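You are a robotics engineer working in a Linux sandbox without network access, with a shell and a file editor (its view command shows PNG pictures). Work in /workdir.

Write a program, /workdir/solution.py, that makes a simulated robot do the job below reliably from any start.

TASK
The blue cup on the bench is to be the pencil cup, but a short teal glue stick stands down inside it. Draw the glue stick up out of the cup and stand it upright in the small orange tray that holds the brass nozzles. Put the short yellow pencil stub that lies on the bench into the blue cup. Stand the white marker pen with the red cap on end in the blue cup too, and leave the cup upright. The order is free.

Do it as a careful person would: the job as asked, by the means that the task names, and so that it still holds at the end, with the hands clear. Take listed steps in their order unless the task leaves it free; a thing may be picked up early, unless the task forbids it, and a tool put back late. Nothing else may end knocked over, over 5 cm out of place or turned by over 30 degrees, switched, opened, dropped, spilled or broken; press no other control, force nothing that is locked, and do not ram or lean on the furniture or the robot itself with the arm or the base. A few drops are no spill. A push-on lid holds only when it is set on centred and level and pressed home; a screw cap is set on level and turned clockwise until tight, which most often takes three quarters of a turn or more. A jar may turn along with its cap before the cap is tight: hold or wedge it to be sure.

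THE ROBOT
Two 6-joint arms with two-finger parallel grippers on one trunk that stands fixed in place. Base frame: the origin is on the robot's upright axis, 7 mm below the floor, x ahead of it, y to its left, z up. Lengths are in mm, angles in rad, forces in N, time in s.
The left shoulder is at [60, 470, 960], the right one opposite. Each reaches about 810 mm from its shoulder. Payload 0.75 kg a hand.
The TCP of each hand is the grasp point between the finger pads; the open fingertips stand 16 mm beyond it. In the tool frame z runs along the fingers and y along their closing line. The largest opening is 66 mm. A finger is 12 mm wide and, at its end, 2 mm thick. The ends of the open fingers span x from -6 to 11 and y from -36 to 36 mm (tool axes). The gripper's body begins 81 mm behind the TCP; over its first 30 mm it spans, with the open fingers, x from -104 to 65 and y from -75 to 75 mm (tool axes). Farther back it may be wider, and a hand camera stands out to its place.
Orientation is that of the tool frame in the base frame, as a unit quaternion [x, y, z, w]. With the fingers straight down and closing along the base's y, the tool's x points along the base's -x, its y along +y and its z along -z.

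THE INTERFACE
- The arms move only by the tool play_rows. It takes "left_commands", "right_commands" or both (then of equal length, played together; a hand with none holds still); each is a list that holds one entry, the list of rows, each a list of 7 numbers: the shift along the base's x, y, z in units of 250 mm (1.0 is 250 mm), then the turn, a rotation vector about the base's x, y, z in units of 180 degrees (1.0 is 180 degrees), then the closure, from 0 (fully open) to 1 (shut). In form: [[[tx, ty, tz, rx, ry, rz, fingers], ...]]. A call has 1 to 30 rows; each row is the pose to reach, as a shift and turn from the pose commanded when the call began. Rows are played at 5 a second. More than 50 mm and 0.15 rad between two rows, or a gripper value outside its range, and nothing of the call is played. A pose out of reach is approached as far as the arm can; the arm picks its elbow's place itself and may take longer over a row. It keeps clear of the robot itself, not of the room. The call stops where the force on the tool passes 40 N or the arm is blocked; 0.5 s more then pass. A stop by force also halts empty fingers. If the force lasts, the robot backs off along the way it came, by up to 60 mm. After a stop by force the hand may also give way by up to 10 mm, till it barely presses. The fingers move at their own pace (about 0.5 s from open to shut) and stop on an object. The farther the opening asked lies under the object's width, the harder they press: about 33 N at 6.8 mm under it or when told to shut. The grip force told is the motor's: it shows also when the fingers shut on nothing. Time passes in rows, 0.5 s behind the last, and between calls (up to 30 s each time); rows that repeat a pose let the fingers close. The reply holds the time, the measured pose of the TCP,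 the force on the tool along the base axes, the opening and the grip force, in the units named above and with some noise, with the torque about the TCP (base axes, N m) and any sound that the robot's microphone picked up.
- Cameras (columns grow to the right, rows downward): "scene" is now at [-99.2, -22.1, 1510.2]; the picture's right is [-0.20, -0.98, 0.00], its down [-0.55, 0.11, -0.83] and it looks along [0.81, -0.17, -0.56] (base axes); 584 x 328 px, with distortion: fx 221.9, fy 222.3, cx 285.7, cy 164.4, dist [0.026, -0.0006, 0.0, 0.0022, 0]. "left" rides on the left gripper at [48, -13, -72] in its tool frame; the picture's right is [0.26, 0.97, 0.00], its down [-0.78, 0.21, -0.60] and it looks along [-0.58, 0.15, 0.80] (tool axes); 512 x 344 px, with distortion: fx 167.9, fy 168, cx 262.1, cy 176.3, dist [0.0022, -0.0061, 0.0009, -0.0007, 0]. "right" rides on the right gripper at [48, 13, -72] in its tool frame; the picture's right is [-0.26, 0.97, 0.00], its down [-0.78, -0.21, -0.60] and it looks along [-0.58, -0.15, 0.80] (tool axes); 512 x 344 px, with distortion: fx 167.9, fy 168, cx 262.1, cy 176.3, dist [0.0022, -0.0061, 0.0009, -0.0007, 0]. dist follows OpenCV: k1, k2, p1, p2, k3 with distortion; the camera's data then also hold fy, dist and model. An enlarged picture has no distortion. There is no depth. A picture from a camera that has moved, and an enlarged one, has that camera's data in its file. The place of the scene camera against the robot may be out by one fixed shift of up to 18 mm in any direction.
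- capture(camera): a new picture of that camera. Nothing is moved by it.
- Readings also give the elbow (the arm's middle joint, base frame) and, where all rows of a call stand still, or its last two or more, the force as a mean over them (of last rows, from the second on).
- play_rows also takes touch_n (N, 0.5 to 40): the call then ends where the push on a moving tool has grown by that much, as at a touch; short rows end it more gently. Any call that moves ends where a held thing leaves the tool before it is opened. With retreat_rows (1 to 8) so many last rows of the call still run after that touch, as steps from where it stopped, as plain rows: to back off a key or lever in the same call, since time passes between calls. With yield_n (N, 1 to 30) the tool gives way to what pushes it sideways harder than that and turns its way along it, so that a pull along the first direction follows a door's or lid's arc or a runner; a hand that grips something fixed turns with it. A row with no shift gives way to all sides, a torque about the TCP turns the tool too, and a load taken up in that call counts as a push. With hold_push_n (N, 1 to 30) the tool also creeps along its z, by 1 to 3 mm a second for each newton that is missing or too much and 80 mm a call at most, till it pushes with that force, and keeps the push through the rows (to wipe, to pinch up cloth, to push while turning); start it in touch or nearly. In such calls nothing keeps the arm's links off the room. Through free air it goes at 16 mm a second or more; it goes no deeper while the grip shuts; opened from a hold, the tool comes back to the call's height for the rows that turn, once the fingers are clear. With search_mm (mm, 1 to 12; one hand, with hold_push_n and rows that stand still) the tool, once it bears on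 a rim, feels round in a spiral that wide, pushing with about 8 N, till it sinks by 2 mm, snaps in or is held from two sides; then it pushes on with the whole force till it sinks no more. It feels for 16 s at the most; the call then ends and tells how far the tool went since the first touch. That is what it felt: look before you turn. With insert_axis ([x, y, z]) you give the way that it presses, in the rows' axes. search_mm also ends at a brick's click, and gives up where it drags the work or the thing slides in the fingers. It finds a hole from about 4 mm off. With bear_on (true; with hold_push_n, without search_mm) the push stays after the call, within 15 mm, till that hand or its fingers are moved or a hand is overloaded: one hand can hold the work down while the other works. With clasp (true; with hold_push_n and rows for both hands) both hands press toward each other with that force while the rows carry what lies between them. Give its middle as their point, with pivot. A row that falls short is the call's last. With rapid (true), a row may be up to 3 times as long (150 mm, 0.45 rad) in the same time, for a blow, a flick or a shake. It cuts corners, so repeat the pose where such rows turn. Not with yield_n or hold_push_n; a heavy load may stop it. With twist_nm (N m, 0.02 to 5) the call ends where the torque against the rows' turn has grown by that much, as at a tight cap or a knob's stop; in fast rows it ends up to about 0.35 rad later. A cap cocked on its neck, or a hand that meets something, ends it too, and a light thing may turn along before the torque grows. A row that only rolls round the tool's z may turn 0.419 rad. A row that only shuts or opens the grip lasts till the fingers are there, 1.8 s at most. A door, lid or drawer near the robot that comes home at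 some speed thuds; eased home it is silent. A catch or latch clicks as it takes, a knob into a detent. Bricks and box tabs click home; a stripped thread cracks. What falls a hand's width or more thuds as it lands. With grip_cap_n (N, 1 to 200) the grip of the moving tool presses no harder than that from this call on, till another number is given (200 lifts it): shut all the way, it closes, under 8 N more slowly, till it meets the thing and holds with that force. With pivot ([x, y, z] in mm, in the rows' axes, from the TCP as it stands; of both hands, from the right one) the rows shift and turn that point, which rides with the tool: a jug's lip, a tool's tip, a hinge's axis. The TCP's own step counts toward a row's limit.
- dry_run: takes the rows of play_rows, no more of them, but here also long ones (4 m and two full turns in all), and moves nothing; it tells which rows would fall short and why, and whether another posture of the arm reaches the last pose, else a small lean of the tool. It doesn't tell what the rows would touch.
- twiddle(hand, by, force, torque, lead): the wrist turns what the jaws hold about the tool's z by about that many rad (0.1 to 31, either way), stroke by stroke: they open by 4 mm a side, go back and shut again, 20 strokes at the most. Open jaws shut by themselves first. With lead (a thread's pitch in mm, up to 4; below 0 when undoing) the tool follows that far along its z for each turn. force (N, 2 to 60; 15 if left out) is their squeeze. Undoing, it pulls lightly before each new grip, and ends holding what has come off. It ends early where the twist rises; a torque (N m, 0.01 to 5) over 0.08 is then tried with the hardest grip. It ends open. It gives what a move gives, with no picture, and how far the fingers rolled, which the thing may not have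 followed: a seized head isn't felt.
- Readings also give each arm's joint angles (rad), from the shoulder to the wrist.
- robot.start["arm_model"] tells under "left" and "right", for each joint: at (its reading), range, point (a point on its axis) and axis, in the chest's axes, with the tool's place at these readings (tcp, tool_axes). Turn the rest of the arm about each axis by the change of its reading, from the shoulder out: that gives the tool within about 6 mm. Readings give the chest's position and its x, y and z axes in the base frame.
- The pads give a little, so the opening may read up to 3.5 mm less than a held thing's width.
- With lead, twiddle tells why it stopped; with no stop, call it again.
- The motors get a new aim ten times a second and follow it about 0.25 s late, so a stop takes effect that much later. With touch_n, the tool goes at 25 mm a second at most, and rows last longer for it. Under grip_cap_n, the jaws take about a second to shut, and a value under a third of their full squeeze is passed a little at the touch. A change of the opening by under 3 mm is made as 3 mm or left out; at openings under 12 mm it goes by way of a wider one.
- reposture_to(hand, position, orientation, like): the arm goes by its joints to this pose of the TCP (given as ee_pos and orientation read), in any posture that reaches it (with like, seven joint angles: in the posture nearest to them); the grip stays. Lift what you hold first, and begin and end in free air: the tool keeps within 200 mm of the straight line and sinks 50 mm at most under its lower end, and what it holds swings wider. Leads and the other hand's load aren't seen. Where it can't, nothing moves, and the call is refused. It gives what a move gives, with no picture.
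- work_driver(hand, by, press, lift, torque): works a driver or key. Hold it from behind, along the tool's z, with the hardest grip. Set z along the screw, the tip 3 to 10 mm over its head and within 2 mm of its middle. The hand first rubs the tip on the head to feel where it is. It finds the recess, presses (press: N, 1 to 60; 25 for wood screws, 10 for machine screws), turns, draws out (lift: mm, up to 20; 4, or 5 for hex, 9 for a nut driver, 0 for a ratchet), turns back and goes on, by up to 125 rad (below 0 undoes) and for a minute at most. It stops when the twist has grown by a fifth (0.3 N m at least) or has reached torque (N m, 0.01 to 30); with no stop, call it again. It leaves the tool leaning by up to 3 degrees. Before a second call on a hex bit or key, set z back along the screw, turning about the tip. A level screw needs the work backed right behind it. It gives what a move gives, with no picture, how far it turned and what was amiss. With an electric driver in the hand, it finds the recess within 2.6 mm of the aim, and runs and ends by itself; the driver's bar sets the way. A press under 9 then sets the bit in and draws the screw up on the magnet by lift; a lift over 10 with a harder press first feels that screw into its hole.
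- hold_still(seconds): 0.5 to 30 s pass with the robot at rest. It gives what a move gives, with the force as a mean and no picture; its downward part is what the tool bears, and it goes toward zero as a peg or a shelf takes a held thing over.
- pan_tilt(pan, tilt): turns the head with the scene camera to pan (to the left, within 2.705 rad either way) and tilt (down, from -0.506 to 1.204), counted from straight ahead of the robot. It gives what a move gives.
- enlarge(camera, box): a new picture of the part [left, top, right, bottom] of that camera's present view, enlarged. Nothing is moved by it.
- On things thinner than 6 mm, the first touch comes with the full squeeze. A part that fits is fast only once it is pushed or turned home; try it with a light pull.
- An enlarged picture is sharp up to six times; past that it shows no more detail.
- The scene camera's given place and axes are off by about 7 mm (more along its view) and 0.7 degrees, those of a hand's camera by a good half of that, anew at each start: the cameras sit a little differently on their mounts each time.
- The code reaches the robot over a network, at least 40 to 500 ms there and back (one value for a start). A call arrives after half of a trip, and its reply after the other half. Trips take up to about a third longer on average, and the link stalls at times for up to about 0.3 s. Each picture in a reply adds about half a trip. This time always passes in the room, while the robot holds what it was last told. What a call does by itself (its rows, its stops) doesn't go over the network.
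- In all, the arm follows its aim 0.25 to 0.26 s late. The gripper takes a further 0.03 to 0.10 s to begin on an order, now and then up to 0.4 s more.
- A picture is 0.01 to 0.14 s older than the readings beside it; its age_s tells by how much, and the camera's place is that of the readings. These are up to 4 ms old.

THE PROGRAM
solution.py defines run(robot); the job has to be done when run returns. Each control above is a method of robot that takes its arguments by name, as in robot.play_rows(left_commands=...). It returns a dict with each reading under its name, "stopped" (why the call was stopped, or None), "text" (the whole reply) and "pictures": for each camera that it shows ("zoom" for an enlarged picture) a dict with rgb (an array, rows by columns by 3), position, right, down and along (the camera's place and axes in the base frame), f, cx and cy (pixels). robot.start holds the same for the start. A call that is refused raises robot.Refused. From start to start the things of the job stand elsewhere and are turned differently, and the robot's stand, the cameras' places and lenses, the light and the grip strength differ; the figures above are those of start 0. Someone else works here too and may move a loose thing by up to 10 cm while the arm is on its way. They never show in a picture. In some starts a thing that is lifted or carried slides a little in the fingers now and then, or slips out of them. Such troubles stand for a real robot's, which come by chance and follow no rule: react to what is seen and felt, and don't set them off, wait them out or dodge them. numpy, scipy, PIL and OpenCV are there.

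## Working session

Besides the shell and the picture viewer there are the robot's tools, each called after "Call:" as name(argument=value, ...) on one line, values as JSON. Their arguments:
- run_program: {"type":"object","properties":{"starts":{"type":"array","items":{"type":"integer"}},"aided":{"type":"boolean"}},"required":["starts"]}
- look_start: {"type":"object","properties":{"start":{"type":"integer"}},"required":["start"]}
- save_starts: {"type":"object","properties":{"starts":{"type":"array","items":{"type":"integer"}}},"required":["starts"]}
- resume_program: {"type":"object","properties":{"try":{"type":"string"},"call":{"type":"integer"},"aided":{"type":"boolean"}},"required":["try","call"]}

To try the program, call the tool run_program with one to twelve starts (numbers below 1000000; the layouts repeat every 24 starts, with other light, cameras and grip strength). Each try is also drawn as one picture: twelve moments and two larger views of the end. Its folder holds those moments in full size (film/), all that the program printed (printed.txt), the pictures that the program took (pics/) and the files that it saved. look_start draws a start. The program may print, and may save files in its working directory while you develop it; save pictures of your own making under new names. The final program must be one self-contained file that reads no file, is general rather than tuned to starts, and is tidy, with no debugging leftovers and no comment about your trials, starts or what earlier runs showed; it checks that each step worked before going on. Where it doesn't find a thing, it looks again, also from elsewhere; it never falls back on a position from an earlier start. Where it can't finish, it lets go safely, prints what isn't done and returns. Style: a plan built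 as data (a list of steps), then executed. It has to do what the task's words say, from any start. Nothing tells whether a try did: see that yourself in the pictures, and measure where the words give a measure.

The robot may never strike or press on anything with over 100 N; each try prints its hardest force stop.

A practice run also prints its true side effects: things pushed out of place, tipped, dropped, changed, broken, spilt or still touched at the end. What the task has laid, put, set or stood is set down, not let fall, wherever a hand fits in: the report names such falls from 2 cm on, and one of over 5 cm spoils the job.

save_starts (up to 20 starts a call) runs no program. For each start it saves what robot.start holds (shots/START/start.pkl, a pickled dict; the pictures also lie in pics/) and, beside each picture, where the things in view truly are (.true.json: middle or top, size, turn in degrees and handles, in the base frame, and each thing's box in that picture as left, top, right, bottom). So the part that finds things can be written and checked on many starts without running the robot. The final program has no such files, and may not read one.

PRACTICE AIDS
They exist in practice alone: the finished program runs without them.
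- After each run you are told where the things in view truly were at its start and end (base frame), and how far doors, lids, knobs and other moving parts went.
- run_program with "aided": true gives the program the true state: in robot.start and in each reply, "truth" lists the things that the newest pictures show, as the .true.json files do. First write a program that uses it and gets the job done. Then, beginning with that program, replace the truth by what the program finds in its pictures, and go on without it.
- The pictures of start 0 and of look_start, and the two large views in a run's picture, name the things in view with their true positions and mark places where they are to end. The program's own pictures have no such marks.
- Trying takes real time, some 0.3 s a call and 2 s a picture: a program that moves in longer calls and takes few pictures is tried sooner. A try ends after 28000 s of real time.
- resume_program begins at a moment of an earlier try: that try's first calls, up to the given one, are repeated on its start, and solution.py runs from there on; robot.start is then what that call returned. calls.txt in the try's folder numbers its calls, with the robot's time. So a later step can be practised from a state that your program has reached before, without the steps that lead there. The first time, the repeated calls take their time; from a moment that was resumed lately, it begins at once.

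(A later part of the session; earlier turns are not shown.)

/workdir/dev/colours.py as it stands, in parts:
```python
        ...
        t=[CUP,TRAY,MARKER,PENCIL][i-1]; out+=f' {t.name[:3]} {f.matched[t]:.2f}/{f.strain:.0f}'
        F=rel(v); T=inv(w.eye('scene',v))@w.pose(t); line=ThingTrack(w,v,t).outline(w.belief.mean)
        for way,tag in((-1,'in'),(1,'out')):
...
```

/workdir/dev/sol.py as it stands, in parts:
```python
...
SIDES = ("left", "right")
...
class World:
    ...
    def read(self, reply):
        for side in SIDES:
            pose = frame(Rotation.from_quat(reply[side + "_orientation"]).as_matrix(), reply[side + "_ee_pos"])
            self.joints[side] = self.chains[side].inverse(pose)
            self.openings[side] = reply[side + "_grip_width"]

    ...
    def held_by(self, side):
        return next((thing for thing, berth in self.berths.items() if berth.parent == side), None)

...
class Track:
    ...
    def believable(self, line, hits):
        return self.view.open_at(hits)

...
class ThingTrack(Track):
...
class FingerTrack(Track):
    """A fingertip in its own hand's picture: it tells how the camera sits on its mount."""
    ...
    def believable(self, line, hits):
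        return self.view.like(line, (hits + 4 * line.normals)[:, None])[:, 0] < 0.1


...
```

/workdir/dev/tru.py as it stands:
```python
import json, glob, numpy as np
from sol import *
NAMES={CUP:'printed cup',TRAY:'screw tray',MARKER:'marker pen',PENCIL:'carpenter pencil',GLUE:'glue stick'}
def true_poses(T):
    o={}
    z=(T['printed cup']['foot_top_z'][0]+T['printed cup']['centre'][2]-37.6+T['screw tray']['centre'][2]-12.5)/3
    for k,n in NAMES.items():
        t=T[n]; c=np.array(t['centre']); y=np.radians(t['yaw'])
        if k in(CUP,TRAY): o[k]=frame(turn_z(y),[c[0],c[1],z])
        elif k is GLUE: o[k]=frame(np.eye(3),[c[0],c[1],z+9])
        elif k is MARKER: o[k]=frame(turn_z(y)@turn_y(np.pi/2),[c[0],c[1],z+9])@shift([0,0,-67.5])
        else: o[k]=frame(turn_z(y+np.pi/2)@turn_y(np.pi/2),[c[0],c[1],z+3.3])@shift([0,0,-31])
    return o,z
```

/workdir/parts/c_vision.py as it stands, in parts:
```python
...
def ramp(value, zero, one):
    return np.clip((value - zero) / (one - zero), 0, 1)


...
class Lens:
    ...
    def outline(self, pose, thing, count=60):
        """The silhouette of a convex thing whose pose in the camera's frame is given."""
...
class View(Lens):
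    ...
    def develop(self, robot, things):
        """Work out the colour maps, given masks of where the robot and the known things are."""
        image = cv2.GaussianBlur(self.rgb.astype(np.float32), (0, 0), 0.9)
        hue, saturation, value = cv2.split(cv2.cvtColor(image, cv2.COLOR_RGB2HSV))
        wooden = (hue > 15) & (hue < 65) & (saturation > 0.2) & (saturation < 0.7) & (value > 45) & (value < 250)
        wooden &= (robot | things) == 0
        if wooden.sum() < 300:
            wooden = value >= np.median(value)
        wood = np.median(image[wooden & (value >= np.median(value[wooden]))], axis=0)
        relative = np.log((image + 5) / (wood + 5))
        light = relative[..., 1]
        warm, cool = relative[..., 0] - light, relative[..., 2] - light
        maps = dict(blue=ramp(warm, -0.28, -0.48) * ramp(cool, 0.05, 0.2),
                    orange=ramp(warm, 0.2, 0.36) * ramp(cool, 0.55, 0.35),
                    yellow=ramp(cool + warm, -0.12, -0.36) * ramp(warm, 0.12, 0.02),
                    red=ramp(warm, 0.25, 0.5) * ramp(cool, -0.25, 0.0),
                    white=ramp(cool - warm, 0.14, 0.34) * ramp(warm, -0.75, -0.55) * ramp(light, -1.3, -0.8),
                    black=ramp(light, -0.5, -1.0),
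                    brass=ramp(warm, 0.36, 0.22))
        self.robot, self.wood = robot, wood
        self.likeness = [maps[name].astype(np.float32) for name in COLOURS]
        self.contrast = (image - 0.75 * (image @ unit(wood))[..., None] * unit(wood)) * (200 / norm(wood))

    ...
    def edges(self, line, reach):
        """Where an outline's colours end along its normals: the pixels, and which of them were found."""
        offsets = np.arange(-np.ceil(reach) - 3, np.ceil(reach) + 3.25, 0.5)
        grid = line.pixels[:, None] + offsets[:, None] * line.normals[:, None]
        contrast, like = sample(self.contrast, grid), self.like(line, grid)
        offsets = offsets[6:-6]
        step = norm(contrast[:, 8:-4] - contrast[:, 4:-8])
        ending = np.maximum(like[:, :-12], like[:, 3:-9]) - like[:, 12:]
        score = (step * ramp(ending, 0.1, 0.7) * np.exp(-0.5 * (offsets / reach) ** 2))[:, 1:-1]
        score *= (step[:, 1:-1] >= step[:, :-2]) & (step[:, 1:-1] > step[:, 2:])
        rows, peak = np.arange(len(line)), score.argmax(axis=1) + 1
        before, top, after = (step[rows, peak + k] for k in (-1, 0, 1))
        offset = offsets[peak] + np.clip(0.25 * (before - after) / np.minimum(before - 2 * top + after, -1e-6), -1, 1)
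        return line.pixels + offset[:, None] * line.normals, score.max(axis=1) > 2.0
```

View /tmp/a.png

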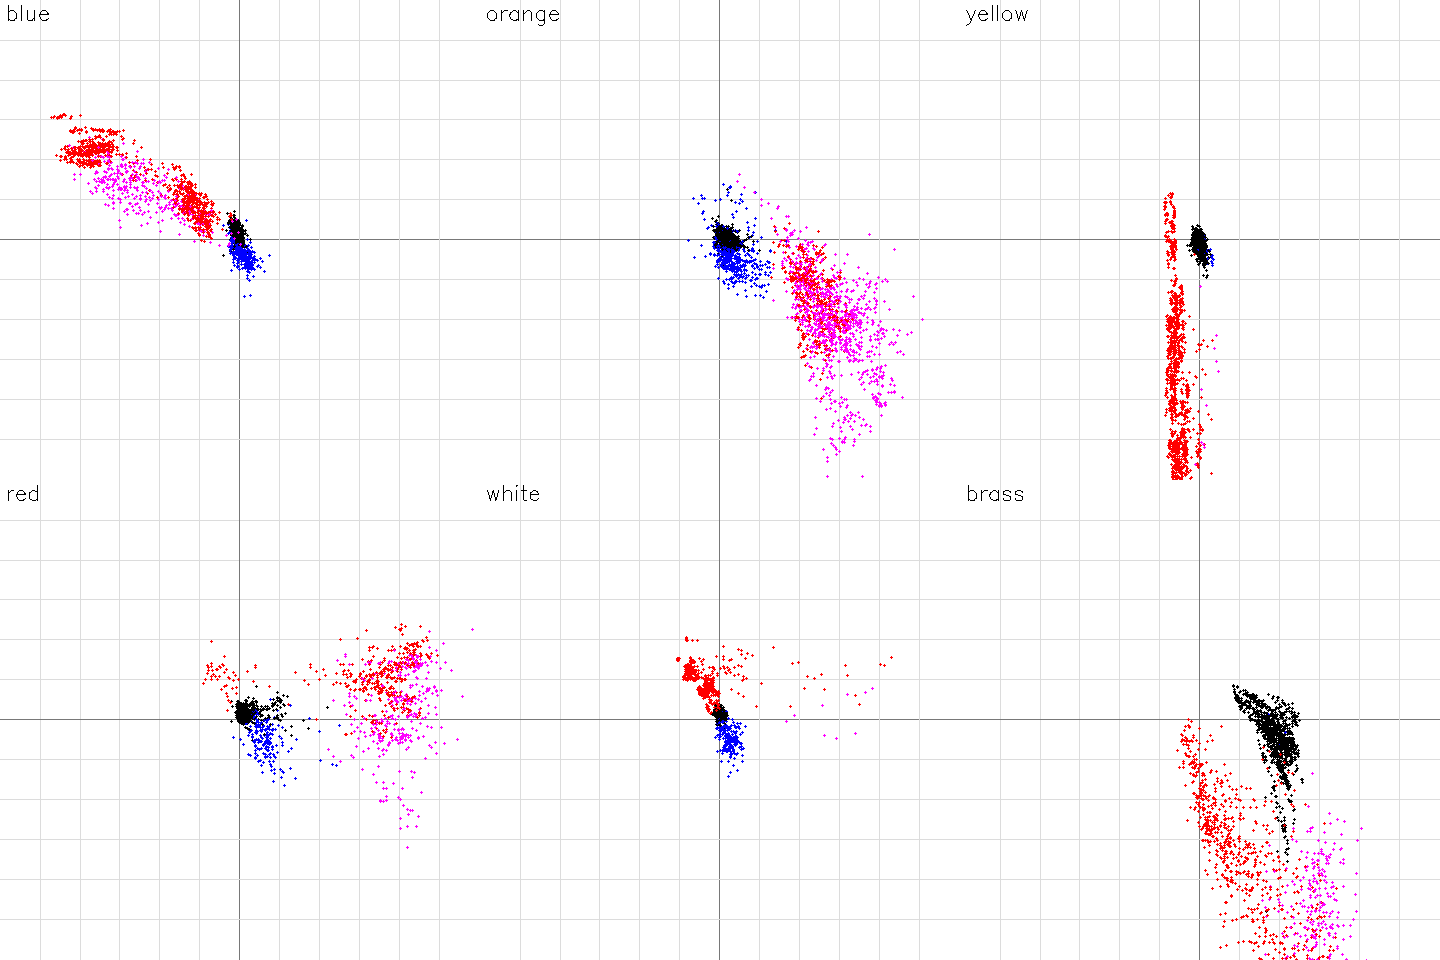

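```bash
cd /workdir && python3 - <<'EOF'
s=open('/workdir/parts/c_vision.py').read()
a=s.index("        maps = dict("); b=s.index("        self.robot, self.wood")
s=s[:a]+'''        maps = dict(blue=(0.55 * ramp(warm, -0.05, -0.18) + 0.45 * ramp(warm, -0.25, -0.5)) * ramp(cool, -0.15, 0.0),
                    orange=ramp(warm, 0.12, 0.34) * ramp(cool, 0.4, 0.2),
                    yellow=(ramp(cool + 3 * warm, -0.12, -0.45) * ramp(cool - warm, 0.2, 0.05)
                            * ramp(light, -2.2, -1.6)),
                    red=ramp(warm, 0.2, 0.5) * ramp(cool, -0.35, -0.1),
                    white=ramp(cool - warm, 0.07, 0.24) * ramp(warm, -0.6, -0.4) * ramp(light, -1.3, -0.8),
                    black=ramp(light, -0.5, -1.0),
                    brass=-(warm + cool))
'''+s[b:]
s=s.replace("ramp(ending, 0.1, 0.7)","ramp(ending, 0.08, 0.45)")
open('/workdir/parts/c_vision.py','w').write(s)
EOF
cat > dev/draw.py <<'EOF'
def overlay(w, v, K=2, text=''):
    im = cv2.resize(v.rgb, None, fx=K, fy=K, interpolation=cv2.INTER_CUBIC)
    m = cv2.resize(v.robot, None, fx=K, fy=K, interpolation=cv2.INTER_NEAREST)
    cv2.drawContours(im, cv2.findContours(m, cv2.RETR_LIST, cv2.CHAIN_APPROX_NONE)[0], -1, (90, 90, 160), 1)
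    tr = [ThingTrack(w, v, t) for t in w.berths]
    if v.camera in SIDES and w.held_by(v.camera) is None: tr += [FingerTrack(w, v, s) for s in (-1, 1)]
    for t in tr:
        line = t.outline(w.belief.mean)
        if not len(line): continue
        noise = 0.45 + 0.35 * line.scales
        hits, found = v.edges(line, 1 + 2.2 * np.median(noise)); found &= t.believable(line, hits)
        for p, f in zip(line.pixels, found):
            cv2.circle(im, tuple(np.round(((p + .5) * K - .5) * 16).astype(int).tolist()), 16, (0, 255, 0) if f else (255, 0, 255), -1, cv2.LINE_AA, 4)
    for i, l in enumerate(text.split('\n')):
        cv2.putText(im, l, (4, 14 + 15 * i), 0, .45, (0, 0, 0), 3); cv2.putText(im, l, (4, 14 + 15 * i), 0, .45, (255, 255, 0), 1)
    return im
EOF
cat parts/[a-e]_*.py dev/draw.py > dev/sol.py
sed -i 's/^        F=rel(v)/        if d[-2:] in("24","31","45","29"): OV.append(overlay(w,v)[108:548,364:804])\n        F=rel(v)/; s/^D={}/D={};OV=[]/' dev/colours.py; echo "sheet(OV,4,'/tmp/b.png')" >> dev/colours.py; python3 dev/colours.py
```

```text
24  cup 1.00/5 tra 0.97/2 mar 0.87/1 pen 0.85/1 [130. 112.  91.]
25  cup 0.98/5 tra 0.93/2 mar 0.97/0 pen 0.97/0 [135. 104.  78.]
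26  cup 0.89/4 tra 0.98/0 mar 0.80/0 pen 1.00/0 [144. 117.  95.]
27  cup 0.98/3 tra 1.00/0 mar 0.97/1 pen 0.68/0 [123. 109.  87.]
28  cup 1.00/3 tra 0.98/0 mar 0.82/1 pen 0.93/0 [125.  93.  68.]
29  cup 1.00/4 tra 0.97/1 mar 0.92/0 pen 0.68/0 [138. 123. 101.]
30  cup 0.98/4 tra 0.98/1 mar 0.97/0 pen 0.92/0 [136. 109.  90.]
31  cup 1.00/7 tra 0.98/2 mar 0.92/0 pen 0.40/0 [160. 143. 107.]
32  cup 1.00/6 tra 0.98/0 mar 0.90/1 pen 0.70/0 [146. 116.  95.]
33  cup 0.98/3 tra 0.98/1 mar 0.97/0 pen 0.92/0 [130. 119.  90.]
34  cup 0.98/5 tra 1.00/0 mar 0.88/1 pen 0.83/0 [140. 112.  74.]
35  cup 0.98/1 tra 0.92/1 mar 0.97/3 pen 1.00/0 [158. 130.  93.]
36  cup 0.76/5 tra 0.98/1 mar 0.88/0 pen 1.00/0 [141. 115.  86.]
37  cup 1.00/5 tra 0.97/0 mar 0.97/0 pen 0.83/0 [152. 135.  93.]
38  cup 1.00/5 tra 1.00/0 mar 0.95/1 pen 0.82/0 [149. 129.  95.]
39  cup 1.00/3 tra 0.98/5 mar 0.95/1 pen 1.00/1 [142. 122.  98.]
40  cup 1.00/4 tra 0.93/0 mar 0.83/1 pen 0.90/0 [124. 101.  79.]
41  cup 1.00/4 tra 1.00/0 mar 0.88/0 pen 0.70/0 [130. 102.  86.]
42  cup 0.98/3 tra 1.00/0 mar 0.93/1 pen 0.93/2 [181. 162. 115.]
43  cup 1.00/3 tra 0.97/0 mar 0.95/0 pen 1.00/0 [129. 111.  89.]
44  cup 0.96/3 tra 1.00/0 mar 0.87/0 pen 0.83/1 [142. 123.  88.]
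45  cup 0.98/5 tra 0.98/1 mar 0.82/1 pen 0.93/0 [160. 131. 115.]
46  cup 1.00/3 tra 0.97/1 mar 0.93/1 pen 0.95/0 [147. 129.  95.]
47  cup 0.98/4 tra 0.97/1 mar 0.95/0 pen 0.88/0 [151. 119.  95.]
```

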